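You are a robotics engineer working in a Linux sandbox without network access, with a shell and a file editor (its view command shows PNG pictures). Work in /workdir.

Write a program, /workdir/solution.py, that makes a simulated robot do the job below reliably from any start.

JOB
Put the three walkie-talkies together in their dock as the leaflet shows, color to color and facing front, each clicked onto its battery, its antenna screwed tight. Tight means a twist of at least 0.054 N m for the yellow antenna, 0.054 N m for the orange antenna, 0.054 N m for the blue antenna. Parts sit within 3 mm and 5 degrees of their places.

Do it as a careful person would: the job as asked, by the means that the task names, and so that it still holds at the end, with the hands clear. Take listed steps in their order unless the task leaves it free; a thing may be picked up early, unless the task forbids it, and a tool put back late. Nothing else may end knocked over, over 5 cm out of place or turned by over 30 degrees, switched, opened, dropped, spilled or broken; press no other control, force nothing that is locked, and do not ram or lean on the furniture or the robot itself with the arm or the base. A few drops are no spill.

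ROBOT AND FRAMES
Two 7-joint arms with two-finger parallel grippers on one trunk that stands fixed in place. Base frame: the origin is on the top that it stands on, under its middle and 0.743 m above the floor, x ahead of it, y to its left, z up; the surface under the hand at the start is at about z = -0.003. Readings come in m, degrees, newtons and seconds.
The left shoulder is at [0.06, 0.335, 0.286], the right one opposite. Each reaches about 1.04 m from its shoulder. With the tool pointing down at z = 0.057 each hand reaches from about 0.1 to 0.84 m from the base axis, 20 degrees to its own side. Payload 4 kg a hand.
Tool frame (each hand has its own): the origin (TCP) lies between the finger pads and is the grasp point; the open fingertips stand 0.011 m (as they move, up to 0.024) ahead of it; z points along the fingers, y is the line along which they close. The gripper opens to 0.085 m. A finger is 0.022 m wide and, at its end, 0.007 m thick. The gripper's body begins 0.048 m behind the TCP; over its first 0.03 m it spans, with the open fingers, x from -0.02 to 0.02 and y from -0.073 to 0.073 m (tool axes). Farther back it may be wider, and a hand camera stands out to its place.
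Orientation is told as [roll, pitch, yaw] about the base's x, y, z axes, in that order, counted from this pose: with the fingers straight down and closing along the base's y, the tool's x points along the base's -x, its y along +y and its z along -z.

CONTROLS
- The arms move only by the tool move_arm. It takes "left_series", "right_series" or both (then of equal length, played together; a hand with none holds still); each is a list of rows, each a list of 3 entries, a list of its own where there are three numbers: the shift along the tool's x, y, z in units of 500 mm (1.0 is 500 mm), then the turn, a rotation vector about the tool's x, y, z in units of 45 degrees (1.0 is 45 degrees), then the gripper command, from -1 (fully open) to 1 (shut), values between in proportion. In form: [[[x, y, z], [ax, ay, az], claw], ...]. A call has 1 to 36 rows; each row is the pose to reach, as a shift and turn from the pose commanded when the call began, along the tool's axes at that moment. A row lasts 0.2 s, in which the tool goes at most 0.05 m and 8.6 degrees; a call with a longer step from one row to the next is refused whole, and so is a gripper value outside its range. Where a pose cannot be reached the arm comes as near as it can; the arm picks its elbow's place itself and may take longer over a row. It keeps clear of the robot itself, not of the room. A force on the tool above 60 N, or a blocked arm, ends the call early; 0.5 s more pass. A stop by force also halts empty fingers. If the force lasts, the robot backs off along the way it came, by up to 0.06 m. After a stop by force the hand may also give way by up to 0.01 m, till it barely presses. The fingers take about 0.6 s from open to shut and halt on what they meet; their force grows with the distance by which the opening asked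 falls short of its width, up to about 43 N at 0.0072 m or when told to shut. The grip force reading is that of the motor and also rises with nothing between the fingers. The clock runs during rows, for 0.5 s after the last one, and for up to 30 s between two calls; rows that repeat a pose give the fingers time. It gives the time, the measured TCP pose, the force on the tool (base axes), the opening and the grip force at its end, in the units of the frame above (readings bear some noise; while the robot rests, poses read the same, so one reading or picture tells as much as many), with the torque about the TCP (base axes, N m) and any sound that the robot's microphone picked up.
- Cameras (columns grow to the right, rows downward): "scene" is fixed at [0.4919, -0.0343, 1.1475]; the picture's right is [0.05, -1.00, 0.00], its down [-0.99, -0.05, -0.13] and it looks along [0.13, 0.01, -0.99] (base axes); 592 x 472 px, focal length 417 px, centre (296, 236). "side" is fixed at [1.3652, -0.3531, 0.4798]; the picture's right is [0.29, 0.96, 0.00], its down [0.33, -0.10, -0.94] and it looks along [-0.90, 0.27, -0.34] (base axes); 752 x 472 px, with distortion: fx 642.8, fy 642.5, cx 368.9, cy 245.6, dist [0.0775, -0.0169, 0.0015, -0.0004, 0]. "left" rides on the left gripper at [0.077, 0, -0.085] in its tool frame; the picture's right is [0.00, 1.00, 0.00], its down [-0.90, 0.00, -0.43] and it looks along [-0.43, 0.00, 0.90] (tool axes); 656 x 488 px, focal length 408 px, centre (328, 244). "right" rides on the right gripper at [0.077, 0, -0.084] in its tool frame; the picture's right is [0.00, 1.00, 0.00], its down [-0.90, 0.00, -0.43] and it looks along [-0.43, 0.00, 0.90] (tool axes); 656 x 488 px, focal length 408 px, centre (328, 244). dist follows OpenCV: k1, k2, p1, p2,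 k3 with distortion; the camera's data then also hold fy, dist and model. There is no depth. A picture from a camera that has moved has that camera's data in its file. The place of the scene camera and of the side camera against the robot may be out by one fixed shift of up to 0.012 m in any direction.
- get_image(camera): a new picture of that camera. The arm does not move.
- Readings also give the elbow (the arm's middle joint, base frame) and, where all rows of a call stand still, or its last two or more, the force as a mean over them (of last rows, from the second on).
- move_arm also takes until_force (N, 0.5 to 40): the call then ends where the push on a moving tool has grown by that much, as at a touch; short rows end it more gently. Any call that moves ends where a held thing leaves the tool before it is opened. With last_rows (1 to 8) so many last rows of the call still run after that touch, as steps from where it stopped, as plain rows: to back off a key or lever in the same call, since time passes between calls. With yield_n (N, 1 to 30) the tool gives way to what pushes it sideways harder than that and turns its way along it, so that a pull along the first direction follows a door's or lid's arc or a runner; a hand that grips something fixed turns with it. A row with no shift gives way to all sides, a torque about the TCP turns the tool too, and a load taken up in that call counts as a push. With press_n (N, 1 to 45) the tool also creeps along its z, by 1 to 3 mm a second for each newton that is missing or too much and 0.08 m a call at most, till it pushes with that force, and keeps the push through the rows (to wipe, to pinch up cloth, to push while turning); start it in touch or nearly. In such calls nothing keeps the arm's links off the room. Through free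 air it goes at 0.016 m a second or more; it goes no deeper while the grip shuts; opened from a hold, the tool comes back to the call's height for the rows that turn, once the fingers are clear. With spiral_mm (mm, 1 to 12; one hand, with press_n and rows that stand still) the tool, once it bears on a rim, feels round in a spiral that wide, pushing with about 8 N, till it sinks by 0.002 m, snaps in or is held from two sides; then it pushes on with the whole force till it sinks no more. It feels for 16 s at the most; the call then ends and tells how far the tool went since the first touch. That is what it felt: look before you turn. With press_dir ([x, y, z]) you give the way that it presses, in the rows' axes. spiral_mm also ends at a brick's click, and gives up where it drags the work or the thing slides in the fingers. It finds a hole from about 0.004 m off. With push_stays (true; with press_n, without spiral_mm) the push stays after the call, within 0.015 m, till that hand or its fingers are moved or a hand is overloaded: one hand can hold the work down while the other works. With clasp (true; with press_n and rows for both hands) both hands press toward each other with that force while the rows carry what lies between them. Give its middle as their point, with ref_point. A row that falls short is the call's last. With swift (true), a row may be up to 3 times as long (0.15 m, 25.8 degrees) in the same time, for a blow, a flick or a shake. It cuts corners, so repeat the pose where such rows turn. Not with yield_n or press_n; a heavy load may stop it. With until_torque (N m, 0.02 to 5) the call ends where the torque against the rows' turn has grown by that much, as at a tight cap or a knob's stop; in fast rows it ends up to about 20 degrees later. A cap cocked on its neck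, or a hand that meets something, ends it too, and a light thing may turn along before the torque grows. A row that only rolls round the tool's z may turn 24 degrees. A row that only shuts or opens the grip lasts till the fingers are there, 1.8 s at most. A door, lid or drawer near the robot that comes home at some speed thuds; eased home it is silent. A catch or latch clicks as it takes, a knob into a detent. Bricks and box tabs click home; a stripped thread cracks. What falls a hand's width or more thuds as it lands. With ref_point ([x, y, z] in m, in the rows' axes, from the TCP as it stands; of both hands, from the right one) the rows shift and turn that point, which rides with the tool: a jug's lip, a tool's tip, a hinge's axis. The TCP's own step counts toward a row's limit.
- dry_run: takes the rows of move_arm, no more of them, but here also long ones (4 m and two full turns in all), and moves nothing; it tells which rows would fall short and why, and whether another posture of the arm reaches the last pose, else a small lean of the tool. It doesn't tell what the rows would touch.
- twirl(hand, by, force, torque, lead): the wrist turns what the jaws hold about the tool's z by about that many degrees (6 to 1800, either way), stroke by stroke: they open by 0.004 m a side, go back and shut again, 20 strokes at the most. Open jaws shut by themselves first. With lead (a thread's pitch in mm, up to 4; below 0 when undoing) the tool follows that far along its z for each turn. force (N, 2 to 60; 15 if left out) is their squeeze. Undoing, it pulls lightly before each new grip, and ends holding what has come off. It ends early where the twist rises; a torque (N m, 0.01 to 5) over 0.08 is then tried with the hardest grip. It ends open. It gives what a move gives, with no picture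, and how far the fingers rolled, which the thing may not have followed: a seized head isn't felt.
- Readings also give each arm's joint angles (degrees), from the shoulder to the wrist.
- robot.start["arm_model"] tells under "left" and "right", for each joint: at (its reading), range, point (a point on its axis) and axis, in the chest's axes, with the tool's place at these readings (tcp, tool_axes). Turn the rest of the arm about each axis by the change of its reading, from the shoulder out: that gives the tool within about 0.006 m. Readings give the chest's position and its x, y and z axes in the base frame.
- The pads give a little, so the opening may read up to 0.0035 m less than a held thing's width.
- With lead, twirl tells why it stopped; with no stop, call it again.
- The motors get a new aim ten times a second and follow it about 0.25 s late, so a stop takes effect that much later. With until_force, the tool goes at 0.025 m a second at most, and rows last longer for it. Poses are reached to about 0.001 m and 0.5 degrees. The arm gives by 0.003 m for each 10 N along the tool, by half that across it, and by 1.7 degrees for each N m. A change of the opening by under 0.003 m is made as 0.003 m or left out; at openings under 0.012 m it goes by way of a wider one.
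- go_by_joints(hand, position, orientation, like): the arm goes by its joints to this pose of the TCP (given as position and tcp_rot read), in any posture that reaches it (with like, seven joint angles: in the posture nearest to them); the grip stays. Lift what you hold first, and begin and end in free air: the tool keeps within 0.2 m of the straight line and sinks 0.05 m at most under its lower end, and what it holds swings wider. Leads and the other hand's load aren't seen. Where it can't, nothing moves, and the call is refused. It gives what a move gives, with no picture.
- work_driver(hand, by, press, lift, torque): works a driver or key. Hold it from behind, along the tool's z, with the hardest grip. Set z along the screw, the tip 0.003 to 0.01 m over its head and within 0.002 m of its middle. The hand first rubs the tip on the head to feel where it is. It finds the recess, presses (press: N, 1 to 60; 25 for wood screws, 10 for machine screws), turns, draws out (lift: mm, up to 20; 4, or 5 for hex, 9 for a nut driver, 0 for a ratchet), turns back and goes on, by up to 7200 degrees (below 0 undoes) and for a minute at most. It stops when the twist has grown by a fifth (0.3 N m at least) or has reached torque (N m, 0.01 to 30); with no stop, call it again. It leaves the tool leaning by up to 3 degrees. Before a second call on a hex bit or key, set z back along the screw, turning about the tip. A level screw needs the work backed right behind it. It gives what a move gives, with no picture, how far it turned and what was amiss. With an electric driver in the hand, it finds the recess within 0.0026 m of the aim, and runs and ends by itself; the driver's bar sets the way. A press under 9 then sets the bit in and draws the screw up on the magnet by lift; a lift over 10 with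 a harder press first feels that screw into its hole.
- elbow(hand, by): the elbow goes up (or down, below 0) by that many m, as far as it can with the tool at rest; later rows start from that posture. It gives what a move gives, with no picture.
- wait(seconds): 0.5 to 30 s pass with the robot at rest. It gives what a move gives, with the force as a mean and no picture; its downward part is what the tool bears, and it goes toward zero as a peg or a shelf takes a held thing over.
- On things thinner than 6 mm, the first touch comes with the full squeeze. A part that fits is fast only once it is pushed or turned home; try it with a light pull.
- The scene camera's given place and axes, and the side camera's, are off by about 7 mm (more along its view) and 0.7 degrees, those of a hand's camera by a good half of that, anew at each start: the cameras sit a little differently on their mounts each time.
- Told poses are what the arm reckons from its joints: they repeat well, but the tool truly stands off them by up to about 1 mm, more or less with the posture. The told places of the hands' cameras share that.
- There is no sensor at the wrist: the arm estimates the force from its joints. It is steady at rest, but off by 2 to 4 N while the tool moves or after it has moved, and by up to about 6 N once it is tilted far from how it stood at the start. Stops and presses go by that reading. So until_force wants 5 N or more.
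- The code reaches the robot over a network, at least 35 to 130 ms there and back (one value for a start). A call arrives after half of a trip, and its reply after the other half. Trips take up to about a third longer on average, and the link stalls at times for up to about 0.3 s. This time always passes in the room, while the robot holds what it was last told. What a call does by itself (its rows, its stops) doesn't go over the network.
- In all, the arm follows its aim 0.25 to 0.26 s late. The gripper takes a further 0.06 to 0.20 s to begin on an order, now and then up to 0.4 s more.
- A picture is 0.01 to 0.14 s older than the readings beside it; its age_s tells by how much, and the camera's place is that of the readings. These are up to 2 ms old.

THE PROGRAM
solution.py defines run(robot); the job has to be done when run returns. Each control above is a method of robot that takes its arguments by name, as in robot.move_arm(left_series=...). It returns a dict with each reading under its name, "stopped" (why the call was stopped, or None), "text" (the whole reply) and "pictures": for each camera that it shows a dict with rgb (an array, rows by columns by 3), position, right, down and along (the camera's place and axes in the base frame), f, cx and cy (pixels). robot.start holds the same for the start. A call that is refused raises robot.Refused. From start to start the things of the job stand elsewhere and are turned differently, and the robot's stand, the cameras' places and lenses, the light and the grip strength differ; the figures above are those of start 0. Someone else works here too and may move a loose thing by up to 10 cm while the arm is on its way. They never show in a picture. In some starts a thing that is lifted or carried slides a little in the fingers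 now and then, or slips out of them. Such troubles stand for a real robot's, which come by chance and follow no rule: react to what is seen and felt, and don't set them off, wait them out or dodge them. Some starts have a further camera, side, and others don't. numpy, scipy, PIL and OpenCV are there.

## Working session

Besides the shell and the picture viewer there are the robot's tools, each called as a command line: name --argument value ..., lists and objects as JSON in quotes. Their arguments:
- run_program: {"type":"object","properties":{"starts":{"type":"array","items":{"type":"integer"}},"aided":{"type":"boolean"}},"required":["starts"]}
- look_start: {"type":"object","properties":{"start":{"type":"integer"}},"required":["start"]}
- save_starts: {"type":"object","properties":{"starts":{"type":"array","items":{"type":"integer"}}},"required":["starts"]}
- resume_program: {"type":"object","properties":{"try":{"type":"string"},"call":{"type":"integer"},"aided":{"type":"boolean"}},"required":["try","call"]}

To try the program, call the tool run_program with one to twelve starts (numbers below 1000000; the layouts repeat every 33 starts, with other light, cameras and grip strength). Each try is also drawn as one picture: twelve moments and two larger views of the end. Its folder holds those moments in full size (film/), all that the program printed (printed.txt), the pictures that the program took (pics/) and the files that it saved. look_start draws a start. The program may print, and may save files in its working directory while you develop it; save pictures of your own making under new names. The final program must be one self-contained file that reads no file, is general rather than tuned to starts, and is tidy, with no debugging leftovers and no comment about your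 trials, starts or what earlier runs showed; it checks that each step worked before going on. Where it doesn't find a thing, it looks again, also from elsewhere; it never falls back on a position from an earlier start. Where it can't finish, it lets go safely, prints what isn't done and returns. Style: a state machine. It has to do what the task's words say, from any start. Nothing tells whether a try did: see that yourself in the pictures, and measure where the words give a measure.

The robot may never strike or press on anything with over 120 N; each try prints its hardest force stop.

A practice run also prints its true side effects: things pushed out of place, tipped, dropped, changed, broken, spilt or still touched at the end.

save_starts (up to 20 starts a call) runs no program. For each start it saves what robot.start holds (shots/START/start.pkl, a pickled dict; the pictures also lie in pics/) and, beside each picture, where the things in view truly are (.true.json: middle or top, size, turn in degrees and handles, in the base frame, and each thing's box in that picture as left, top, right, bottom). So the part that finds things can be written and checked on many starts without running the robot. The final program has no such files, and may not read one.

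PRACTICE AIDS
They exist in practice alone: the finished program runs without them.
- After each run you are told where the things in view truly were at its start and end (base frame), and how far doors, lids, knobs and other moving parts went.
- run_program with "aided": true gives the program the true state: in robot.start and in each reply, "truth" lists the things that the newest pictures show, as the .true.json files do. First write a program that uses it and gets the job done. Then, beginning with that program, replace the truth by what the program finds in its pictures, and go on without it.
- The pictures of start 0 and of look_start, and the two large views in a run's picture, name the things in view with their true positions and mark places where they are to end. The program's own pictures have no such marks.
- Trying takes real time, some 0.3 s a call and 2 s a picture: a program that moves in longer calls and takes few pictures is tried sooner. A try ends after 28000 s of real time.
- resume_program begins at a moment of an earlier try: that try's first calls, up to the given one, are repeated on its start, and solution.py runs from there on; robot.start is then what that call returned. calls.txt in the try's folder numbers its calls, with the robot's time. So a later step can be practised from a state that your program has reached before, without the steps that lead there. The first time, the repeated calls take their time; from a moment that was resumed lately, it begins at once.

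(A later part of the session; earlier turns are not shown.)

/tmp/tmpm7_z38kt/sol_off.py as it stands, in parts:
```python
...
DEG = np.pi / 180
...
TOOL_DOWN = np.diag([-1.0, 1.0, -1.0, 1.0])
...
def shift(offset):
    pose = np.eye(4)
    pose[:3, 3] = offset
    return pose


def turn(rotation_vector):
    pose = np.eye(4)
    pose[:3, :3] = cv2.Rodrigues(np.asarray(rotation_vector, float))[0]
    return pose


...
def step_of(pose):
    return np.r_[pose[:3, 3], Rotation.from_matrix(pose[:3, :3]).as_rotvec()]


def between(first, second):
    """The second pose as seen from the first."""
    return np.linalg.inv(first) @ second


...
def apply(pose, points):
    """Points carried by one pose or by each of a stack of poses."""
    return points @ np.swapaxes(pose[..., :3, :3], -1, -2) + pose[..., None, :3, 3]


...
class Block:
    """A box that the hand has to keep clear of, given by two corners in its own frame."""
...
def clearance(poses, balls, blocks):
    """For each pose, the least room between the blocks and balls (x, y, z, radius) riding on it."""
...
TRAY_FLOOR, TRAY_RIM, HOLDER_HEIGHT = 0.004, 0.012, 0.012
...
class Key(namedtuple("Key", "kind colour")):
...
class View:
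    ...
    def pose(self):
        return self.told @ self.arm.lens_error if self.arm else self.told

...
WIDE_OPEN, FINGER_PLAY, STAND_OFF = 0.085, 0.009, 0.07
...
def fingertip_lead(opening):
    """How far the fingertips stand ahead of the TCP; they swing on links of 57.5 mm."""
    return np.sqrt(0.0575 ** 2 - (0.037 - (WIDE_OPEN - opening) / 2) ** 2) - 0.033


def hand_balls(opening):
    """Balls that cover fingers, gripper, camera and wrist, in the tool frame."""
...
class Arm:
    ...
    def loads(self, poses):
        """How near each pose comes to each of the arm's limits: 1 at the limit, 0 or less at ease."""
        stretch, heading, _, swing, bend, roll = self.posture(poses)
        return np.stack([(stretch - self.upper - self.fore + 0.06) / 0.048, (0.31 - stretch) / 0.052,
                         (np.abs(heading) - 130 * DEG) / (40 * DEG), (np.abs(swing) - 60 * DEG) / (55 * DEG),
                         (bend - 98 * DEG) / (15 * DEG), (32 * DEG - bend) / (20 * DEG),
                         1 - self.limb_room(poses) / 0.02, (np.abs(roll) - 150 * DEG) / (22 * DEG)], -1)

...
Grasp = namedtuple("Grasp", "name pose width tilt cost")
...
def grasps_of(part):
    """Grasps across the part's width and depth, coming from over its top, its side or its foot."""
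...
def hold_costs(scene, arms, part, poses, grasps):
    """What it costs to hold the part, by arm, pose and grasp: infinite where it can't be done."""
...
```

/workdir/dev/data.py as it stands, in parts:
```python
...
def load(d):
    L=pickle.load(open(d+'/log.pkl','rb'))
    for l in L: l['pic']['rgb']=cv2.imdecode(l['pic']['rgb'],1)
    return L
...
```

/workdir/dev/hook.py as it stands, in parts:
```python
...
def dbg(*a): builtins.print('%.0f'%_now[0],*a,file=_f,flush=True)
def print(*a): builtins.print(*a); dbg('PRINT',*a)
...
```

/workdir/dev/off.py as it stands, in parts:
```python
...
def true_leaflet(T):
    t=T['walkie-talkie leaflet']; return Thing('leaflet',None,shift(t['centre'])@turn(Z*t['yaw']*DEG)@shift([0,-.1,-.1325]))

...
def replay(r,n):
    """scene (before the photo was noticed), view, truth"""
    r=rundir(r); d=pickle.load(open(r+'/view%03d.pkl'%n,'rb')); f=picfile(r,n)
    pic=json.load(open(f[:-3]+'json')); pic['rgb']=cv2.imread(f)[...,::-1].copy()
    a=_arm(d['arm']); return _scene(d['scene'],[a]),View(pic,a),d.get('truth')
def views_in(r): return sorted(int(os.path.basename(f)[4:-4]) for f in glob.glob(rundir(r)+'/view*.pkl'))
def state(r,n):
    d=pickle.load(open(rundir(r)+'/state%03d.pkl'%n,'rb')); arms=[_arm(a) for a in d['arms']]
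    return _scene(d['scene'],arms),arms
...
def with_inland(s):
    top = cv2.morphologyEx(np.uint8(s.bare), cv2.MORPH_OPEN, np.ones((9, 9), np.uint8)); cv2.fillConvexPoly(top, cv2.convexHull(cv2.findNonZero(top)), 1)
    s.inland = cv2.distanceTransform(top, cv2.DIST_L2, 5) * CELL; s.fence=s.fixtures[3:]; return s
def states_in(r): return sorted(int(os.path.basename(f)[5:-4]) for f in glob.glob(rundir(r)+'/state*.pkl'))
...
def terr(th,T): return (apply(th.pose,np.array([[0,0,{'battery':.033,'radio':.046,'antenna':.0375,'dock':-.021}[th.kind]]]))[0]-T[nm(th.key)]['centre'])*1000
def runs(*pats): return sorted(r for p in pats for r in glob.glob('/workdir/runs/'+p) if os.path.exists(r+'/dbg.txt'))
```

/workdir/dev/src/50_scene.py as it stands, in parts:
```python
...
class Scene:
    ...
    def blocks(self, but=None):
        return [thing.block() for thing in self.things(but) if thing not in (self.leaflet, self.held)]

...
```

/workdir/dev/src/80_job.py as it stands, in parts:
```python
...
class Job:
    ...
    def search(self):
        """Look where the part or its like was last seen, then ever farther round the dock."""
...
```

```bash
cd /workdir && cat dev/off.py /tmp/pn.py; ls runs | tail -14
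```

```text
# offline helpers: from off import *
import sys,glob,types; sys.path.insert(0,'/workdir/dev')
src=''.join(open(f).read() for f in sorted(glob.glob(__import__('os').environ.get('SRC','/workdir/dev/src')+'/*.py')))
import tempfile; _d=tempfile.mkdtemp(); open(_d+'/sol_off.py','w').write(src); sys.path.insert(0,_d)
import sol_off as S
from sol_off import *
from data import *; from mont import mont
np.set_printoptions(precision=2,suppress=True,linewidth=170)
def views_of(L,A=None):
    A=A or {s:types.SimpleNamespace(lens_error=np.eye(4),white=np.ones(3,np.float32),side=s,calibrated=False) for s in('left','right')}
    for l in L:
        a=A.get(l['cam'])
        if a: a.pose=l['tool']; a.opening=l['opening']; a.lens_error=l.get('lens',a.lens_error)
        l['v']=View(l['pic'],a)
    return A
def true_thing(T,name):
    t=T[name]; P=shift(t['centre'])@turn(Z*t['yaw']*DEG)
    if 'dock' in name: return Thing('dock',None,P@shift(Z*.021))
    col,k=name.split(); k='radio' if k.startswith('walk') else k
    if t['tilt']>45: P=P@turn(X*np.pi/2)
    th=Thing(k,col,P@shift(-Z*t['size'][2]/2))
    if k=='antenna' and th.pose[2,3]<0.02 and t['tilt']<10: th.sunk_to=th.pose[2,3]+0.012
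    return th
NAMES=[f'{c} {k}' for k in('battery','walkie-talkie','antenna') for c in COLOURS]
def overlay(v,things,z=1,crop=None):
    im=np.uint8(np.clip(v.rgb*255,0,255)); im=cv2.resize(im,None,fx=z,fy=z,interpolation=cv2.INTER_CUBIC)
    c,_=cv2.findContours(v.fingers,cv2.RETR_LIST,cv2.CHAIN_APPROX_SIMPLE); cv2.drawContours(im,[k*z for k in c],-1,(255,0,255),1)
    for t in things:
        p,n,_,_=edge_points(v,t,[o for o in things if o is not t])
        for q in v.project(apply(t.pose,p)): cv2.circle(im,tuple(np.round((q+.5)*z-.5).astype(int).tolist()),1,(0,255,0),-1)
    if crop is not None:
        c=((v.project(crop[0])+.5)*z).astype(int); r=crop[1]*z; im=cv2.getRectSubPix(im,(2*r,2*r),(float(c[0]),float(c[1])))
    return im
def calib(L,A):
    out={}
    for s in A:
        V=[l for l in L if l['cam']==s and l['tag']=='cal']
        if len(V)<3: continue
        d=true_thing(V[0]['T'],'walkie-talkie dock'); p0=d.pose.copy()
        q=refine(d,[l['v'] for l in V],[],[.01,.01,.01,0,0,.05],(16,8,4,3),lens_leeway=[.003,.003,.004,.006,.006,.006])
        out[s]=(d,np.mean([grade(l['v'],d,[]) for l in V]),step_of(between(p0,d.pose)))
    return out
def prepared(r):
    """log with calibrated, white-balanced views"""
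    L=load(r); A=views_of(L); C=calib(L,A)
    for s in C:
        l=[l for l in L if l['cam']==s and l['tag']=='cal'][0]; f,n=stencil(l['v'],C[s][0]); w=np.median(l['v'].rgb[(f=='grey')[n]],0)*[1.03,1,.97]; A[s].white=np.float32(w/w.mean())
    views_of(L,A); return L,A,C
def perr(p,t):
    if p is None: return 'none'
    d=(p.middle-t.middle)*1000
    a=np.arccos(np.clip(p.pose[:3,2]@t.pose[:3,2],-1,1)) if p.kind=='antenna' else gap(p.pose,t.pose)[1]
    return '%.1f,%.1f,%.0f'%(np.hypot(*d[:2]),d[2],a/DEG)+('XXX' if np.linalg.norm(d)>8 or a>.2 else '')

def true_leaflet(T):
    t=T['walkie-talkie leaflet']; return Thing('leaflet',None,shift(t['centre'])@turn(Z*t['yaw']*DEG)@shift([0,-.1,-.1325]))

# ---- replay of views saved by the hook
import json,os,pickle
def _thing(t):
    if not t: return None
    th=Thing(*t[:4]); th.votes=t[4]; th.mark=t[5] if len(t)>5 else .8; return th
def _arm(d):
    a=Arm.__new__(Arm); a.__dict__.update(d); a.heard=set(); return a
def _scene(d,arms):
    s=Scene(arms); s.dock,s.leaflet,s.held=_thing(d['dock']),_thing(d['leaflet']),_thing(d['held']); s.in_hand=d['in_hand']
    s.loose={t.key:t for t in map(_thing,d['loose'])}; s.seated={Key(*k) for k in d['seated']}; s.table_tint=d['tint']; s.headroom=d.get('headroom',0.112)
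    s.fixtures=[Block(p,-h,h) for p,h in d['fix']]
    for a in arms: a.fence=s.fixtures[3:]
    s.holders={k:Block(p,-h,h) for k,(p,h) in d.get('holders',{}).items()}
    if d['bare'] is not None: s.bare=np.unpackbits(d['bare'])[:MAP_CELLS**2].reshape(MAP_CELLS,-1)>0
    return s
def rundir(r): return r if os.path.isdir(r) else sorted(glob.glob('/workdir/runs/'+r))[-1]
def picfile(r,n):
    r=rundir(r); calls=[int(l.split()[0]) for l in open(r+'/calls.txt') if 'get_image' in l]
    files=[f for f in sorted(glob.glob(r+'/pics/*.png'),key=lambda f:int(os.path.basename(f).split('_')[0])) if not os.path.basename(f).startswith('000')]
    return [f for f in files if 'left' in os.path.basename(f) or 'right' in os.path.basename(f)][views_in(r).index(n)]
def replay(r,n):
    """scene (before the photo was noticed), view, truth"""
    r=rundir(r); d=pickle.load(open(r+'/view%03d.pkl'%n,'rb')); f=picfile(r,n)
    pic=json.load(open(f[:-3]+'json')); pic['rgb']=cv2.imread(f)[...,::-1].copy()
    a=_arm(d['arm']); return _scene(d['scene'],[a]),View(pic,a),d.get('truth')
def views_in(r): return sorted(int(os.path.basename(f)[4:-4]) for f in glob.glob(rundir(r)+'/view*.pkl'))
def state(r,n):
    d=pickle.load(open(rundir(r)+'/state%03d.pkl'%n,'rb')); arms=[_arm(a) for a in d['arms']]
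    return _scene(d['scene'],arms),arms
def show(ims,cols=2,name='m'):
    h=max(i.shape[0] for i in ims); w=max(i.shape[1] for i in ims); ims=[np.pad(i,((0,h-i.shape[0]),(0,w-i.shape[1]),(0,0))) for i in ims]
    while len(ims)%cols: ims.append(ims[0]*0)
    cv2.imwrite('/workdir/dev/%s.png'%name,np.vstack([np.hstack(ims[i:i+cols]) for i in range(0,len(ims),cols)])[...,::-1])
def with_inland(s):
    top = cv2.morphologyEx(np.uint8(s.bare), cv2.MORPH_OPEN, np.ones((9, 9), np.uint8)); cv2.fillConvexPoly(top, cv2.convexHull(cv2.findNonZero(top)), 1)
    s.inland = cv2.distanceTransform(top, cv2.DIST_L2, 5) * CELL; s.fence=s.fixtures[3:]; return s
def states_in(r): return sorted(int(os.path.basename(f)[5:-4]) for f in glob.glob(rundir(r)+'/state*.pkl'))
def fake_hands(s,arms):
    """Hands whose arms just go where they are told; h.ways collects the ways"""
    h=Hands.__new__(Hands); h.arms,h.arm,h.scene,h.ways,h.grip_width=arms,arms[0],s,[],0
    for a in arms:
        def follow(c,a=a,**k):
            h.ways.append(np.array([a.pose,*c])); a.pose=c[-1]; p=a.posture(a.pose); a.joints=np.array([p.heading,0,0,0,0,0,a.roll_sign*p.roll]); return True
        a.follow=follow; a.can_follow=lambda w:True; a.raise_elbow=a.unwind=lambda:None
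    return h
def nm(k): return 'walkie-talkie dock' if k[0]=='dock' else f"{k[1]} {'walkie-talkie' if k[0]=='radio' else k[0]}"
def terr(th,T): return (apply(th.pose,np.array([[0,0,{'battery':.033,'radio':.046,'antenna':.0375,'dock':-.021}[th.kind]]]))[0]-T[nm(th.key)]['centre'])*1000
def runs(*pats): return sorted(r for p in pats for r in glob.glob('/workdir/runs/'+p) if os.path.exists(r+'/dbg.txt'))
from off import *
for r,n,key in [('026_start187',258,Key('radio','yellow')),('026_start194',139,Key('battery','blue')),('026_start195',240,Key('radio','orange'))]:
    n=min(states_in(r),key=lambda m:abs(m-n)); s,arms=state(r,n); with_inland(s); s.seated={Key(*k) for k in s.seated}
    p=s.loose[key]; G=grasps_of(p)
    c=hold_costs(s,arms,p,p.pose[None],G)
    print(r,n,p.pose[:3,3],p.pose[:3,2],'feasible',[(arms[a].side,G[g].name) for a,_,g in np.argwhere(np.isfinite(c))][:8],'leaflet',s.leaflet.pose[:3,3],s.fixtures[3].half)
    for g in G:
        t=p.pose@g.pose
        if t[2,2]<-0.45 and abs(t[2,1])<0.4:
            b=hand_balls(g.width+FINGER_PLAY); b[b[:,3]>.02,3]+=.008
            st=np.array([t,t@shift(-Z*.02),t@shift(-Z*STAND_OFF),shift(Z*.11)@t])
            print('  ',g.name[:2],'room',np.array([clearance(st,b,bl).min() for bl in (s.fixtures[:3],s.fixtures[3:],s.blocks(key))])*1000,[(a.loads(st).max(0).argmax().item(),a.loads(st).max().round(1).item()) for a in arms])
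026_start199
026_start200
027_start181
027_start182
027_start183
027_start184
027_start187
027_start188
027_start193
027_start194
027_start198
027_start201
027_start202
027_start203
```

```bash
cd /workdir; for s in 187 188 193 194 202 198; do echo "=== $s"; grep -n "PRINT" runs/027_start$s/dbg.txt | cut -c1-150 | head -30; done
```

```text
=== 187
69:124 PRINT DROP orange battery
70:124 PRINT insert: the orange battery slipped out of the grasp
122:177 PRINT DROP blue battery
123:177 PRINT insert: the blue battery slipped out of the grasp
254:355 PRINT DROP yellow radio
255:355 PRINT insert: the yellow radio slipped out of the grasp
345:461 PRINT DROP blue radio
346:461 PRINT insert: the blue radio slipped out of the grasp
395:506 PRINT plan: no hand can get at the yellow radio
405:512 PRINT plan: no hand can get at the yellow radio
415:517 PRINT plan: no hand can get at the yellow radio
430:547 PRINT pick: the blue antenna is not quite where it was
517:671 PRINT The blue antenna holds a twist of 0.15 N m.
538:695 PRINT DROP orange antenna
539:695 PRINT insert: the orange antenna slipped out of the grasp
626:814 PRINT The orange antenna holds a twist of 0.16 N m.
645:829 PRINT Not done: yellow radio, yellow antenna.
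=== 188
79:141 PRINT DROP blue battery
80:141 PRINT insert: the blue battery slipped out of the grasp
132:190 PRINT DROP orange battery
133:190 PRINT insert: the orange battery slipped out of the grasp
183:236 PRINT DROP yellow battery
184:236 PRINT insert: the yellow battery slipped out of the grasp
235:289 PRINT DROP yellow radio
236:289 PRINT insert: the yellow radio slipped out of the grasp
252:303 PRINT pick: the orange radio is not quite where it was
272:323 PRINT DROP orange radio
273:323 PRINT insert: the orange radio slipped out of the grasp
346:394 PRINT insert: the dock is not where it was
388:423 PRINT plan: no hand can get at the orange radio
474:512 PRINT plan: no hand can get at the orange radio
571:669 PRINT The blue antenna holds a twist of 0.11 N m.
592:691 PRINT DROP yellow antenna
593:691 PRINT insert: the yellow antenna slipped out of the grasp
603:696 PRINT plan: no hand can get at the yellow antenna
616:708 PRINT plan: no hand can get at the yellow antenna
629:721 PRINT plan: no hand can get at the yellow antenna
646:740 PRINT Not done: orange radio, yellow antenna, orange antenna.
=== 193
105:170 PRINT DROP yellow battery
106:170 PRINT insert: the yellow battery slipped out of the grasp
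130:196 PRINT DROP blue battery
131:196 PRINT insert: the blue battery slipped out of the grasp
328:418 PRINT DROP blue radio
329:418 PRINT insert: the blue radio slipped out of the grasp
422:524 PRINT DROP blue antenna
423:524 PRINT insert: the blue antenna slipped out of the grasp
511:666 PRINT The orange antenna holds a twist of 0.26 N m.
533:691 PRINT DROP yellow antenna
534:691 PRINT insert: the yellow antenna slipped out of the grasp
608:807 PRINT The yellow antenna holds a twist of 0.18 N m.
622:830 PRINT pick: the blue antenna is not quite where it was
627:830 PRINT plan: no hand can get at the blue antenna
641:848 PRINT pick: the blue antenna is no longer there
651:853 PRINT plan: no hand can get at the blue antenna
668:874 PRINT Not done: blue antenna.
=== 194
76:117 PRINT DROP orange battery
77:117 PRINT insert: the orange battery slipped out of the grasp
169:208 PRINT DROP blue battery
170:208 PRINT insert: the blue battery slipped out of the grasp
396:460 PRINT DROP orange radio
397:460 PRINT insert: the orange radio slipped out of the grasp
555:663 PRINT The blue antenna holds a twist of 0.19 N m.
640:790 PRINT The orange antenna holds a twist of 0.19 N m.
665:837 PRINT DROP yellow antenna
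666:837 PRINT insert: the yellow antenna slipped out of the grasp
676:840 PRINT plan: no hand can get at the yellow antenna
686:849 PRINT plan: no hand can get at the yellow antenna
696:858 PRINT plan: no hand can get at the yellow antenna
715:878 PRINT Not done: yellow antenna.
=== 202
75:124 PRINT DROP blue battery
76:124 PRINT insert: the blue battery slipped out of the grasp
129:177 PRINT DROP orange battery
130:177 PRINT insert: the orange battery slipped out of the grasp
154:201 PRINT DROP yellow battery
155:201 PRINT insert: the yellow battery slipped out of the grasp
305:386 PRINT DROP yellow radio
306:386 PRINT insert: the yellow radio slipped out of the grasp
346:424 PRINT DROP orange radio
347:424 PRINT insert: the orange radio slipped out of the grasp
450:532 PRINT DROP blue antenna
451:532 PRINT insert: the blue antenna slipped out of the grasp
576:692 PRINT The orange antenna holds a twist of 0.11 N m.
671:821 PRINT The yellow antenna holds a twist of 0.12 N m.
679:822 PRINT plan: no hand can get at the blue antenna
689:829 PRINT plan: no hand can get at the blue antenna
699:836 PRINT plan: no hand can get at the blue antenna
717:852 PRINT Not done: blue antenna.
=== 198
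106:163 PRINT DROP blue battery
107:163 PRINT insert: the blue battery slipped out of the grasp
158:216 PRINT DROP yellow battery
159:216 PRINT insert: the yellow battery slipped out of the grasp
211:266 PRINT DROP blue radio
212:266 PRINT insert: the blue radio slipped out of the grasp
422:518 PRINT DROP blue antenna
423:518 PRINT insert: the blue antenna slipped out of the grasp
448:552 PRINT DROP orange antenna
449:552 PRINT insert: the orange antenna slipped out of the grasp
517:656 PRINT The orange antenna holds a twist of 0.21 N m.
539:680 PRINT DROP yellow antenna
540:680 PRINT insert: the yellow antenna slipped out of the grasp
661:856 PRINT The blue antenna holds a twist of 0.13 N m.
669:858 PRINT plan: no hand can get at the yellow antenna
696:891 PRINT set_down: the yellow antenna can't be set down at the place chosen
711:903 PRINT set_down: the yellow antenna can't be set down at the place chosen
725:913 PRINT set_down: the yellow antenna can't be set down at the place chosen
739:928 PRINT set_down: the yellow antenna can't be set down at the place chosen
753:942 PRINT set_down: the yellow antenna can't be set down at the place chosen
766:955 PRINT set_down: the yellow antenna can't be set down at the place chosen
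780:972 PRINT set_down: the yellow antenna can't be set down at the place chosen
793:982 PRINT set_down: the yellow antenna can't be set down at the place chosen
807:992 PRINT set_down: the yellow antenna can't be set down at the place chosen
815:1008 PRINT Not done: yellow antenna.
```

```bash
cd /workdir && cat > /tmp/pn.py <<'EOF'
from off import *
import re
cases=[]
for r in runs('027*','026*'):
    n=0; seen=set()
    for l in open(r+'/dbg.txt'):
        m=re.match(r'\d+ +\. (\d+)',l) or re.match(r'\d+ +pic (\d+)',l)
        if m: n=int(m[1])
        m=re.search(r'no hand can get at the (\w+) (\w+)',l)
        if m and (m[2],m[1]) not in seen: seen.add((m[2],m[1])); cases.append((r,n,Key(m[2],m[1])))
pickle.dump([(r,n,tuple(k)) for r,n,k in cases],open('/tmp/cases.pkl','wb'))
for r,n,key in cases:
    n=min(states_in(r),key=lambda m:abs(m-n)); s,arms=state(r,n); with_inland(s)
    p=s.loose[key]; G=grasps_of(p)
    c=hold_costs(s,arms,p,p.pose[None],G)
    print(r[-12:],n,key,p.pose[:3,3],p.pose[:3,2],'in dock',between(s.dock.pose,shift(p.middle))[:3,3],'feasible',[(arms[a].side,G[g].name[:2]) for a,_,g in np.argwhere(np.isfinite(c))][:8],'leaflet',s.leaflet.pose[:3,3])
    for g in G:
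        t=p.pose@g.pose
        if t[2,2]<-0.45 and abs(t[2,1])<0.4:
            b=hand_balls(g.width+FINGER_PLAY); b[b[:,3]>.02,3]+=.008
            st=np.array([t,t@shift(-Z*.02),t@shift(-Z*STAND_OFF),shift(Z*.11)@t])
            low=(apply(t,b[:,:3])[:,2]-b[:,3])[b[:,3]>.012].min()-s.level-TRAY_RIM-.005
            room=np.array([clearance(st,b,bl).min() for bl in (s.fixtures[:3],s.fixtures[3:],s.blocks(key))]+[low])*1000
            if room.min()>-12: print('  ',g.name,'room',room,[(a.loads(st).max(0).argmax().item(),a.loads(st).max().round(1).item()) for a in arms])
EOF
dev/py /tmp/pn.py
```

```text
026_start183 237 yellow battery [ 0.5  -0.1   0.04] [-0.61 -0.79  0.02] in dock [-0.09 -0.01  0.  ] feasible [] leaflet [ 0.51 -0.38 -0.  ]
   (90, 60, np.float64(0.032)) room [206.62 -10.53  -5.19  51.01] [(0, 1.2), (3, 0.4)]
   (90, 90, np.float64(0.032)) room [288.07  59.65  -6.7   53.67] [(0, 0.4), (7, -0.2)]
   (90, 90, np.float64(0.029)) room [290.45  61.63  -6.77  53.61] [(0, 0.4), (7, -0.2)]
   (90, 90, 0.02) room [297.66  67.8   -6.97  53.41] [(0, 0.3), (7, -0.1)]
   (90, 120, 0.026) room [354.32 111.96  -5.74  49.53] [(0, 0.1), (6, 1.0)]
   (270, -60, np.float64(0.032)) room [206.62  49.88  -5.19  51.01] [(0, 1.2), (3, 0.4)]
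   (270, -90, np.float64(0.032)) room [343.09 101.48  -6.7   53.67] [(0, 0.4), (5, -0.8)]
   (270, -90, np.float64(0.029)) room [345.76 104.46  -6.77  53.61] [(0, 0.4), (5, -0.8)]
   (270, -90, 0.02) room [353.82 113.42  -6.97  53.41] [(0, 0.3), (5, -0.8)]
   (270, -120, 0.026) room [370.06 111.96  -5.74  48.02] [(0, 0.1), (6, 1.0)]
026_start187 509 yellow radio [ 0.25 -0.14  0.02] [-0.77 -0.64 -0.  ] in dock [ 0.07  0.22 -0.03] feasible [] leaflet [ 0.55 -0.35 -0.  ]
   (90, -120, 0.026) room [149.81 -11.19  -5.2   24.72] [(3, -0.2), (5, -1.0)]
   (270, 120, 0.026) room [114.62 -11.19  40.12  29.38] [(3, -0.2), (7, 1.3)]
026_start187 516 orange antenna [ 0.42 -0.02  0.05] [-0.65 -0.76 -0.  ] in dock [ 0.02 -0.    0.01] feasible [] leaflet [ 0.55 -0.35 -0.  ]
026_start188 493 blue antenna [ 0.4  -0.07  0.05] [ 0.96 -0.27  0.  ] in dock [-0.   -0.    0.01] feasible [] leaflet [ 0.39 -0.39 -0.  ]
   (90, 60, np.float64(0.014000000000000002)) room [326.57 226.1    2.63  61.02] [(4, 1.1), (6, -0.5)]
   (90, 90, np.float64(0.014000000000000002)) room [274.93 212.66   1.25  64.25] [(5, -0.9), (5, -0.2)]
   (90, 90, np.float64(0.02)) room [278.82 214.91   1.25  64.25] [(5, -0.9), (5, -0.3)]
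   (90, 90, 0.02) room [278.82 214.91   1.25  64.25] [(5, -0.9), (5, -0.3)]
   (270, -30, np.float64(0.014000000000000002)) room [332.79 232.51  -4.56  42.12] [(0, 3.7), (4, 1.6)]
   (270, -45, np.float64(0.014000000000000002)) room [324.81 230.41   2.44  54.01] [(4, 2.7), (4, 0.3)]
   (270, -60, np.float64(0.014000000000000002)) room [297.48 226.1    2.63  61.02] [(4, 1.1), (7, 0.1)]
026_start193 173 orange battery [0.39 0.07 0.05] [ 0.98  0.19 -0.  ] in dock [-0.01 -0.02  0.02] feasible [] leaflet [ 0.57 -0.34 -0.01]
   (90, 30, np.float64(0.032)) room [334.45 207.36  -7.21  -6.12] [(4, 2.2), (0, 3.4)]
   (90, 45, np.float64(0.032)) room [332.25 205.75  -7.84  32.19] [(4, 0.6), (4, 2.6)]
   (90, 60, np.float64(0.032)) room [328.96 202.08 -11.42  66.21] [(4, -0.7), (0, 0.7)]
   (270, -30, np.float64(0.032)) room [334.45 207.36  -7.21  51.65] [(4, 2.2), (0, 3.4)]
   (270, -45, np.float64(0.032)) room [332.25 205.75  -7.84  63.9 ] [(4, 0.6), (4, 2.6)]
   (270, -60, np.float64(0.032)) room [308.53 202.08 -11.42  71.18] [(7, 0.2), (0, 0.7)]
026_start194 136 blue battery [0.32 0.23 0.01] [-1.   -0.08 -0.  ] in dock [ 0.02  0.17 -0.03] feasible [] leaflet [ 0.32 -0.04 -0.02]
   (90, -90, np.float64(0.029)) room [104.33 -11.37  51.67  32.44] [(5, 1.3), (6, -0.3)]
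   (90, -90, 0.02) room [112.86  -2.97  44.35  32.44] [(5, 1.2), (6, -0.2)]
   (270, 120, 0.026) room [129.09  -3.97  48.86  28.98] [(7, 1.0), (6, 1.2)]
026_start195 265 orange radio [0.43 0.25 0.04] [ 0.03 -1.    0.03] in dock [0.   0.06 0.01] feasible [] leaflet [ 0.38 -0.06 -0.01]
   (90, 90, 0.02) room [247.1   46.25 -10.69  62.6 ] [(5, 0.0), (0, 0.8)]
   (270, -90, np.float64(0.05600000000000001)) room [250.    16.84  -9.64  63.71] [(5, -0.0), (6, 0.3)]
   (270, -90, np.float64(0.041)) room [248.83  31.    -9.09  63.25] [(5, 0.0), (0, 0.5)]
   (270, -90, 0.02) room [247.1   48.54  -8.32  62.6 ] [(5, 0.0), (0, 0.8)]
027_start187 293 yellow radio [ 0.4  -0.14  0.02] [-0.41 -0.91 -0.06] in dock [-0.06  0.13 -0.02] feasible [] leaflet [ 0.58 -0.38 -0.  ]
027_start188 262 orange radio [ 0.38 -0.16  0.04] [-0.76  0.59 -0.26] in dock [ 0.02  0.08 -0.01] feasible [] leaflet [ 0.39 -0.39 -0.  ]
   (90, -120, 0.026) room [227.99 129.47 -10.18  49.1 ] [(0, -0.3), (6, -0.8)]
   (270, 120, 0.026) room [227.99 129.47 -10.18  49.1 ] [(7, 1.2), (6, -0.8)]
027_start188 406 yellow antenna [ 0.52 -0.18  0.03] [ 0.69 -0.51 -0.52] in dock [-0.15 -0.01 -0.02] feasible [] leaflet [ 0.39 -0.39 -0.  ]
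   (90, 120, 0.026) room [362.15 199.18  -8.46  38.17] [(0, 1.3), (6, -0.4)]
027_start193 461 blue antenna [0.41 0.01 0.  ] [-0.63 -0.78 -0.  ] in dock [ 0.01  0.04 -0.03] feasible [] leaflet [ 0.58 -0.35 -0.01]
027_start194 482 yellow antenna [ 0.38  0.1  -0.  ] [-1.    0.09  0.  ] in dock [-0.11  0.11 -0.03] feasible [] leaflet [ 0.32 -0.05 -0.02]
   (90, 90, np.float64(0.014000000000000002)) room [192.85  -3.31  33.45  22.45] [(5, 0.4), (5, -0.5)]
   (90, 90, np.float64(0.02)) room [187.03  -9.16  39.3   22.45] [(5, 0.4), (5, -0.5)]
   (90, 90, 0.02) room [187.03  -9.16  39.3   22.45] [(5, 0.4), (5, -0.5)]
027_start198 490 yellow antenna [ 0.5  -0.1   0.01] [-0.57 -0.82 -0.09] in dock [-0.16  0.04 -0.03] feasible [] leaflet [ 0.53 -0.32 -0.02]
   (90, 90, np.float64(0.014000000000000002)) room [286.5   18.62  -1.12  26.87] [(0, -0.4), (5, 0.0)]
   (90, 90, np.float64(0.02)) room [281.75  15.02  -0.17  26.34] [(0, -0.4), (5, 0.1)]
   (90, 90, 0.02) room [281.75  15.02  -0.17  26.34] [(0, -0.4), (5, 0.1)]
   (270, -90, np.float64(0.014000000000000002)) room [309.93  70.84  -6.01  26.87] [(0, -0.4), (5, 0.0)]
   (270, -90, np.float64(0.02)) room [305.1   65.25  -7.45  26.34] [(0, -0.4), (5, 0.1)]
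   (270, -90, 0.02) room [305.1   65.25  -7.45  26.34] [(0, -0.4), (5, 0.1)]
027_start202 486 blue antenna [ 0.34 -0.21 -0.  ] [-0.43 -0.9  -0.  ] in dock [-0.06  0.15 -0.03] feasible [] leaflet [ 0.53 -0.4  -0.01]
```

```bash
cd /workdir && ls runs/027_start187 | grep -v "view\|state" ; ls runs/027_start187/film; cat dev/mont.py
```

```text
calls.txt
dbg.txt
film
film.png
pics
printed.txt
solution.py
00_0s.png
01_23s.png
02_69s.png
03_94s.png
04_149s.png
05_193s.png
06_268s.png
07_338s.png
08_475s.png
09_587s.png
10_764s.png
11_829s.png
import sys
from PIL import Image, ImageDraw
def mont(fs,out='/workdir/dev/m.png',cols=3,scale=1.0):
    ims=[Image.open(f).convert('RGB') if isinstance(f,str) else Image.fromarray(f) for f in fs]
    w=max(i.width for i in ims);h=max(i.height for i in ims);rows=-(-len(ims)//cols)
    W=Image.new('RGB',(w*min(cols,len(ims)),h*rows))
    for k,i in enumerate(ims):
        W.paste(i,(w*(k%cols),h*(k//cols)))
        if isinstance(fs[k],str): ImageDraw.Draw(W).text((w*(k%cols)+3,h*(k//cols)+3),fs[k].split('/')[-1],fill=(255,0,255))
    if scale!=1: W=W.resize((int(W.width*scale),int(W.height*scale)),Image.LANCZOS)
    W.save(out)
if __name__=='__main__':
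    mont(sys.argv[3:],cols=int(sys.argv[1]),scale=float(sys.argv[2]))
```

```bash
cd /workdir && python3 dev/mont.py 3 1 runs/027_start{187,188,193,194,198,202}/film/11_*.png && python3 -c "
from PIL import Image; print(Image.open('/workdir/dev/m.png').size)"
```

```text
(1920, 800)
```

View /workdir/dev/m.png

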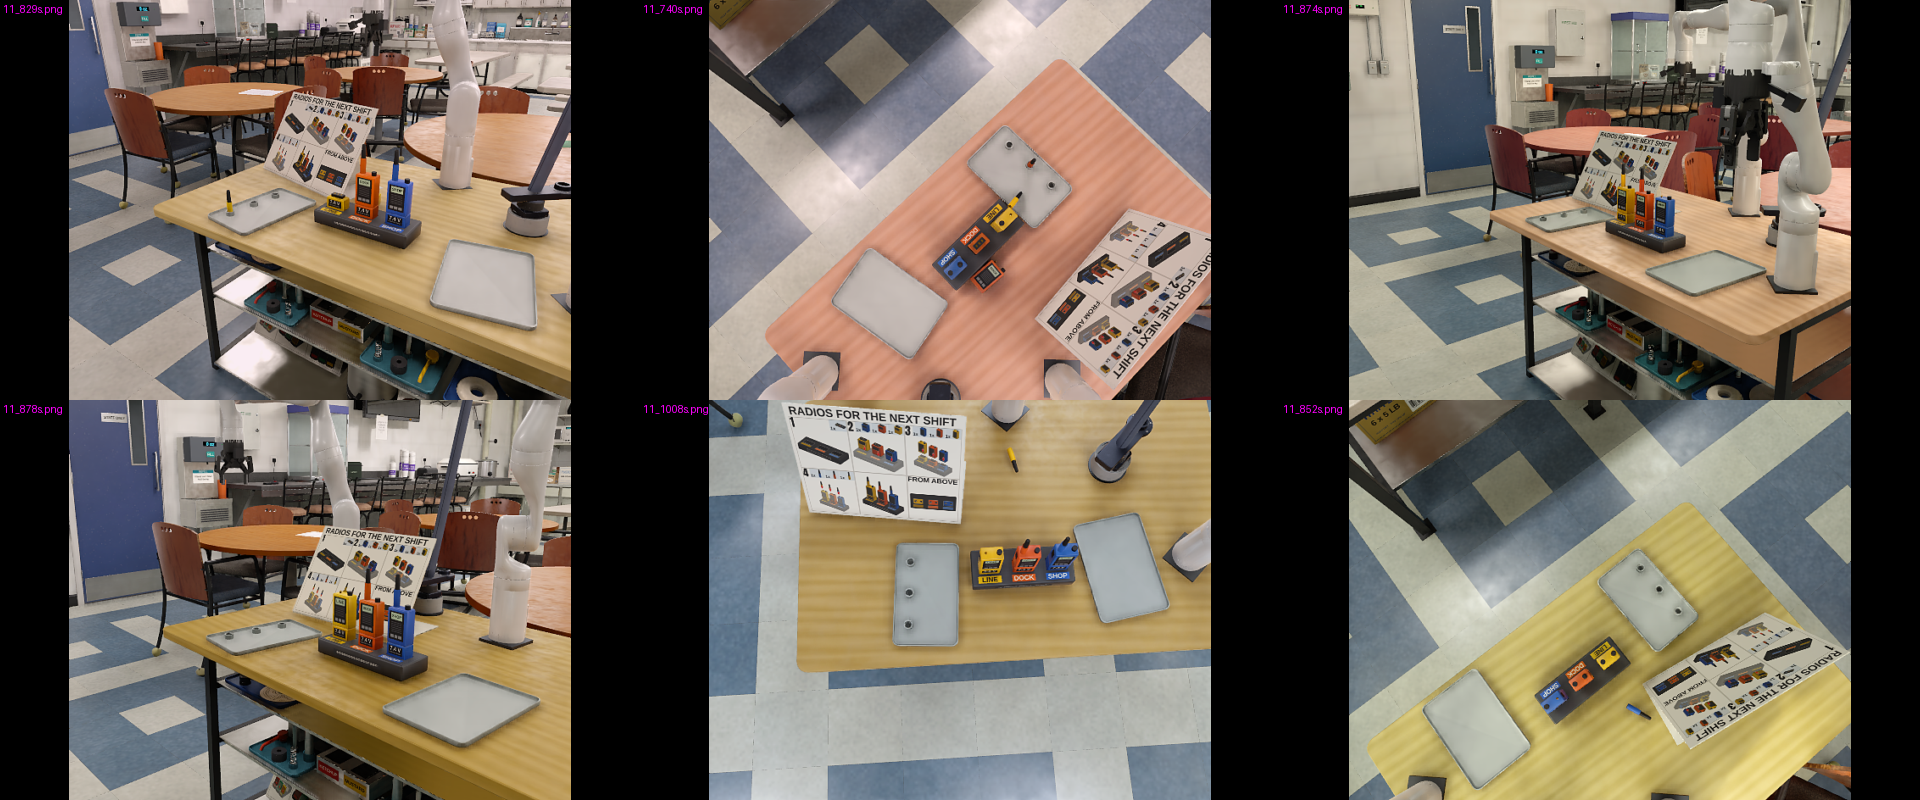

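```bash
cd /workdir && cat > /tmp/pn2.py <<'EOF'
from off import *
cases=pickle.load(open('/tmp/cases.pkl','rb'))
def G2(part):
    out=[]
    for spin in range(0,360,30 if part.kind=='antenna' else 90):
        width=part.body[0 if spin%180 else 1]
        for tilt in range(-135,136,15):
            for h in np.arange(.012,part.body[2]-.008,.01):
                depth=np.interp(abs(tilt),(45,90,135),(-.003,.0055,-.003))-fingertip_lead(width)
                out.append(Grasp((spin,tilt,round(float(h),3)),shift(Z*h)@turn(Z*spin*DEG)@TOOL_DOWN@turn(Y*tilt*DEG)@shift(Z*depth),width,abs(tilt),0))
    return out
for r,n,key in cases:
    if '027' not in r: continue
    key=Key(*key)
    n=min(states_in(r),key=lambda m:abs(m-n)); s,arms=state(r,n); with_inland(s)
    v=max(m for m in views_in(r) if m<=n); _,_,T=replay(r,v)
    p=s.loose[key]
    L=true_leaflet(T) if T and 'walkie-talkie leaflet' in T else None
    print(r[-12:],n,key,'in dock',between(s.dock.pose,shift(p.middle))[:3,3],between(s.dock.pose,p.pose)[:3,2],'in leaflet',between(s.leaflet.pose,shift(p.middle))[:3,3],'err',terr(p,T),'leaflet err',L and step_of(between(L.pose,s.leaflet.pose))*[1e3,1e3,1e3,57,57,57], s.fixtures[3].half)
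    slab=Block(s.leaflet.pose@turn(X*-30*DEG),(-s.fixtures[3].half[0],0,0),(s.fixtures[3].half[0],.05,.312))
    rows=[]
    for g in G2(p):
        t=p.pose@g.pose
        if t[2,2]<-0.45 and abs(t[2,1])<0.4:
            b=hand_balls(g.width+FINGER_PLAY); b[b[:,3]>.02,3]+=.008
            st=np.array([t,t@shift(-Z*.02),t@shift(-Z*STAND_OFF),shift(Z*.11)@t])
            low=(apply(t,b[:,:3])[:,2]-b[:,3])[b[:,3]>.012].min()-s.level-TRAY_RIM-.005
            room=np.array([clearance(st,b,bl).min() for bl in (s.fixtures[3:],[slab],s.blocks(key))]+[low])*1000
            ld=[(a.loads(st).max(0).argmax().item(),a.loads(st).max().round(1).item()) for a in arms]
            if min(l[1] for l in ld)<1: rows.append((-room[1:].min(),g.name,room,ld))
    for x in sorted(rows,key=lambda x:x[0])[:4]: print('    ',*x[1:])
EOF
dev/py /tmp/pn2.py
```

```text
027_start187 293 yellow radio in dock [-0.06  0.13 -0.02] [-0.29  0.95 -0.06] in leaflet [0.28 0.05 0.02] err [-1.08  0.32  1.61] leaflet err [ 7.95  1.2  -2.09  0.    0.    1.16] [0.25 0.1  0.02]
     (90, -90, 0.032) [-22.58 -11.21  -2.38  33.4 ] [(0, -0.9), (5, 0.7)]
     (90, -90, 0.022) [-15.31  -5.3  -12.06  34.02] [(0, -1.0), (5, 0.7)]
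     (270, 120, 0.042) [-19.77 -12.08 -15.86  31.43] [(5, -0.3), (7, 0.6)]
     (270, 120, 0.052) [-29.61 -17.26  -7.8   30.81] [(5, -0.3), (7, 0.6)]
027_start188 262 orange radio in dock [ 0.02  0.08 -0.01] [ 0.96  0.1  -0.26] in leaflet [ 0.19 -0.18  0.03] err [-5.41  3.79 -2.34] leaflet err [-0.77  0.91  0.36  0.    0.    0.09] [0.22 0.1  0.02]
     (270, 105, 0.012) [131.33 145.71  -9.1   52.65] [(7, 1.2), (5, -0.5)]
     (90, -105, 0.012) [131.33 145.71  -9.1   52.65] [(3, -0.9), (5, -0.5)]
     (90, -120, 0.012) [131.22 146.04  -9.58  52.73] [(0, 0.0), (6, -0.8)]
     (270, 120, 0.012) [131.22 146.04  -9.58  52.73] [(7, 1.2), (6, -0.8)]
027_start188 406 yellow antenna in dock [-0.15 -0.01 -0.02] [-0.85 -0.12 -0.52] in leaflet [ 0.01 -0.25  0.02] err [ -4.89  -2.67 -16.66] leaflet err [-0.77  0.91  0.36  0.    0.    0.09] [0.22 0.1  0.02]
     (90, 105, 0.022) [199.22 216.52   0.48  34.48] [(0, 3.1), (6, 0.1)]
     (90, 105, 0.012) [200.28 218.48  -3.45  39.64] [(0, 2.9), (6, -0.0)]
     (270, -90, 0.022) [196.2  212.33 -11.11  26.02] [(0, 4.9), (6, 0.9)]
     (90, 120, 0.022) [199.63 218.13 -11.86  40.24] [(0, 1.2), (6, -0.5)]
027_start193 461 blue antenna in dock [ 0.01  0.04 -0.03] [-0.15  0.99 -0.  ] in leaflet [ 0.37 -0.11  0.01] err [ 20.33  24.22 -19.03] leaflet err [-2.45  1.58 -2.25  0.    0.   -0.38] [0.22 0.1  0.02]
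     (270, -30, 0.022) [ 43.77  46.56 -15.13   0.26] [(7, 0.0), (6, 5.5)]
     (90, 45, 0.022) [ 49.31  50.37 -17.74 -15.41] [(3, -0.4), (1, 2.5)]
     (270, -45, 0.022) [ 49.31  50.37 -17.74  12.15] [(7, -0.2), (1, 2.5)]
     (90, 60, 0.022) [ 67.4   72.61 -19.28  19.16] [(3, -0.5), (3, 2.0)]
027_start194 482 yellow antenna in dock [-0.11  0.11 -0.03] [0.16 0.99 0.  ] in leaflet [ 0.14 -0.06  0.02] err [-1.81 -2.61  0.36] leaflet err [ -4.52   0.12 -10.     0.     0.    -0.56] [0.22 0.1  0.02]
     (90, 90, 0.012) [-1.36 15.94 31.49 22.45] [(5, 0.4), (5, -0.5)]
     (270, -75, 0.022) [19.3  39.55 12.18 22.59] [(5, 1.1), (5, -0.1)]
     (90, 90, 0.022) [-11.12   7.49  41.26  22.45] [(5, 0.4), (5, -0.5)]
     (270, -75, 0.012) [26.55 48.    2.32 22.59] [(5, 1.1), (5, -0.1)]
027_start198 490 yellow antenna in dock [-0.16  0.04 -0.03] [-0.16  0.98 -0.09] in leaflet [ 0.19 -0.09  0.02] err [-4.43 -1.03 -8.57] leaflet err [ 28.41  -0.63 -11.88   0.     0.     0.32] [0.24 0.1  0.02]
     (90, 75, 0.012) [-14.77   3.9    0.35  26.08] [(0, 0.1), (5, 0.8)]
     (90, 90, 0.022) [13.9  29.46  0.14 26.16] [(0, -0.3), (5, 0.1)]
     (90, 90, 0.012) [19.9  38.15 -1.44 27.04] [(0, -0.4), (5, 0.0)]
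     (270, -75, 0.022) [40.8  62.9  -2.91 25.19] [(0, 0.2), (5, 0.9)]
027_start202 486 blue antenna in dock [-0.06  0.15 -0.03] [-0.39  0.92 -0.  ] in leaflet [0.25 0.06 0.01] err [-1.43 -1.44 -0.24] leaflet err [ 14.77 -13.74  -2.11   0.     0.     2.88] [0.24 0.1  0.02]
     (270, -105, 0.022) [-19.14 -15.19 -18.2   22.45] [(5, -0.4), (5, -0.0)]
     (270, -90, 0.012) [-28.08 -18.37  14.59  22.3 ] [(0, -0.9), (5, 1.0)]
     (270, -90, 0.022) [-33.18 -26.23  24.32  22.3 ] [(0, -0.7), (5, 1.0)]
     (270, -105, 0.012) [-13.8   -7.6  -26.23  22.45] [(5, -0.4), (5, -0.1)]
```

```bash
cd /workdir && sed -n 669,728p runs/027_start198/dbg.txt | cut -c1-230
```

```text
858 PRINT plan: no hand can get at the yellow antenna
858 == RECOVER antenna yellow
858 == CHOOSE antenna yellow
858 == SEARCH antenna yellow
865    . 492 move_ l 13 [488.4 -79.  250.8] j [  64   47   50   56  -34   89 -114] F [1.3, -1.2, 2.8] Mz -0.09 op 0.0853 0.0  
865  pic 493 1.0s dock True sh 0.17 g 0.94 err[ 0.1  0.3 -0.6] yaw 0 tilt 0/0
865   NEW yellow antenna g 0.85 m 0 err[ -0.8  -5.3 -12.1] yaw 0 tilt 90/90
865 == CHOOSE antenna yellow
865 == PLAN antenna yellow
865  plan 3.0s yellow antenna ('14.27', 'left', (270, -60), (array([540. ,  32.7,   3.9]), 0))
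865 == PICK antenna yellow
872    . 495 move_ l 10 [ 469.6 -159.6   86.7] j [  74   74   50   36  -19   91 -106] F [-1.7, -0.5, -1.3] Mz -0.06 op 0.0245 0.0  
872  pic 496 0.1s dock False sh 0.22 g 0.67 err[ 0.1  0.3 -0.6] yaw 0 tilt 0/0
872   exp yellow antenna g 0.88 m 0 err[ -0.2   0.4 -11.5] yaw 0 tilt 90/90
872    . 497 move_ l 1 [ 471.1 -151.8   80.9] j [  75   73   50   39  -19   88 -105] F [0.8, -0.5, -1.5] Mz 0.08 op 0.0245 0.0  
876    . 498 move_ l 13 [ 488.9 -123.6   26.2] j [  76   75   51   49  -21   78 -103] F [-0.1, -0.2, -1.6] Mz -0.02 op 0.0245 0.0  
876    . 499 move_ l 1 [ 489.4 -124.    27.1] j [  75   75   51   48  -21   78 -103] F [-0.1, 0.0, 0.9] Mz -0.02 op 0.0145 38.2  
878    . 500 move_ l 3 [ 489.3 -124.1   50.4] j [  75   73   51   48  -20   80 -102] F [1.5, 0.1, -2.1] Mz 0.02 op 0.0145 37.7  
878 == SET_DOWN antenna yellow
880    . 501 elbow l 0 [ 489.3 -124.2   50.1] j [  60   68    3   46   25   81 -123] F [-1.9, 1.5, -1.7] Mz -0.17 op 0.0145 37.6  
887    . 503 move_ l 30 [552.6  55.   52.2] j [-10  69 -54  73  23  60  87] F [-1.0, 1.5, 3.1] Mz 0.09 op 0.0145 37.5  
887  pic 504 0.2s dock False sh 0.22 g 0.79 err[ 0.1  0.3 -0.6] yaw 0 tilt 0/0
887   held g 0.95 moved [-0.4 12.4 -0.2 -0.8 -0.1 -0. ] err[-0.3  0.6  1.6] yaw 0 tilt 89/90 prior err[ -0.6   1.  -11.4] yaw 0 tilt 90/90
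888    . 505 move_ l 1 [553.4  55.7  35.8] j [-10  70 -54  73  23  59  88] F [-1.3, 3.2, 0.2] Mz 0.3 op 0.0145 37.9  
889    . 506 move_ l 6 [553.2  56.   22.8] j [-11  72 -55  74  25  57  87] F [-1.5, 3.3, 3.2] Mz 0.51 op 0.0145 37.8 STOP stopped in row 5 (left hand): the force on the tool changed by as much 
891    . 507 move_ l 4 [553.3  56.1  22.8] j [-11  72 -55  74  25  57  88] F [-1.3, 3.0, 2.7] Mz 0.45 op 0.0145 37.8 STOP stopped in row 3 (left hand): the force on the tool changed by as much 
891  proud 9.2
891 PRINT set_down: the yellow antenna can't be set down at the place chosen
891 == RECOVER antenna yellow
892    . 508 move_ l 3 [553.1  55.   52.9] j [-11  69 -56  73  24  61  87] F [2.1, 0.5, 1.3] Mz -0.13 op 0.0145 38.1  
892 == CHOOSE antenna yellow
892 == PLAN antenna yellow
892  plan 3.1s yellow antenna ('13.35', 'left', (270, -60), (array([490. ,  82.7,   3.9]), 0))
892 == SET_DOWN antenna yellow
897    . 509 elbow l 0 [553.2  55.4  53. ] j [  6  57 -14  74 -20  60 117] F [-0.7, 0.7, 3.3] Mz 0.13 op 0.0145 38.2  
899    . 511 move_ l 6 [503.1 105.6  38.6] j [  0  53 -15  89 -22  52 124] F [-0.2, 2.2, 2.6] Mz 0.24 op 0.0145 38.1  
899  pic 512 0.3s dock False sh 0.23 g 0.64 err[ 0.1  0.3 -0.6] yaw 0 tilt 0/0
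899   held g 0.90 moved [ 0.8  0.3 -0.8 -0.3  0.3  0. ] err[-0.2 -0.1  2.3] yaw 0 tilt 90/91 prior err[1.  0.1 1.8] yaw 0 tilt 90/91
900    . 513 move_ l 1 [503.  105.4  35.8] j [  0  54 -15  88 -21  52 124] F [0.5, 2.0, 3.7] Mz 0.05 op 0.0145 37.6  
902    . 514 move_ l 6 [504.4 106.3  22.9] j [  0  55 -16  88 -21  51 125] F [0.7, 0.7, 4.1] Mz -0.01 op 0.0145 37.9 STOP stopped in row 5 (left hand): the force on the tool changed by as much 
903    . 515 move_ l 4 [504.4 106.2  22.9] j [  0  55 -16  88 -21  51 125] F [0.6, 0.7, 3.5] Mz -0.03 op 0.0145 37.4 STOP stopped in row 3 (left hand): the force on the tool changed by as much 
903  proud 9.7
903 PRINT set_down: the yellow antenna can't be set down at the place chosen
903 == RECOVER antenna yellow
904    . 516 move_ l 3 [503.9 106.2  53.2] j [  0  52 -16  88 -20  54 123] F [-1.0, 2.0, 2.9] Mz -0.06 op 0.0145 37.8  
904 == CHOOSE antenna yellow
904 == PLAN antenna yellow
904  plan 3.1s yellow antenna ('13.67', 'left', (270, -60), (array([440. , 132.7,   3.9]), 0))
904 == SET_DOWN antenna yellow
909    . 518 move_ l 6 [453.5 154.9  37.2] j [ -7  49 -17 101 -21  47 130] F [1.0, 1.4, 2.5] Mz 0.06 op 0.0145 37.2  
909  pic 519 0.2s dock False sh 0.22 g 0.60 err[ 0.1  0.3 -0.6] yaw 0 tilt 0/0
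909   held g 0.96 moved [0.1 0.6 0.3 0.  0.1 0. ] err[-0.7  0.5  2.5] yaw 0 tilt 90/91 prior err[-0.7  0.2  1.9] yaw 0 tilt 90/91
910    . 520 move_ l 1 [454.3 156.   35.9] j [ -7  49 -17 100 -21  47 130] F [0.7, 1.1, 3.1] Mz 0.07 op 0.0145 37.9  
912    . 521 move_ l 6 [453.7 155.8  23.1] j [ -7  51 -18 100 -21  45 131] F [1.1, 1.7, 3.0] Mz 0.28 op 0.0145 37.7 STOP stopped in row 5 (left hand): the force on the tool changed by as much 
913    . 522 move_ l 4 [453.9 156.   23.1] j [ -7  51 -18 100 -20  45 131] F [1.6, 1.8, 2.3] Mz 0.23 op 0.0145 37.9 STOP stopped in row 3 (left hand): the force on the tool changed by as much 
913  proud 10.5
913 PRINT set_down: the yellow antenna can't be set down at the place chosen
913 == RECOVER antenna yellow
914    . 523 move_ l 4 [453.5 156.1  53.2] j [ -7  48 -18 100 -20  49 129] F [1.4, 1.9, 1.6] Mz -0.02 op 0.0145 37.9  
914 == CHOOSE antenna yellow
```

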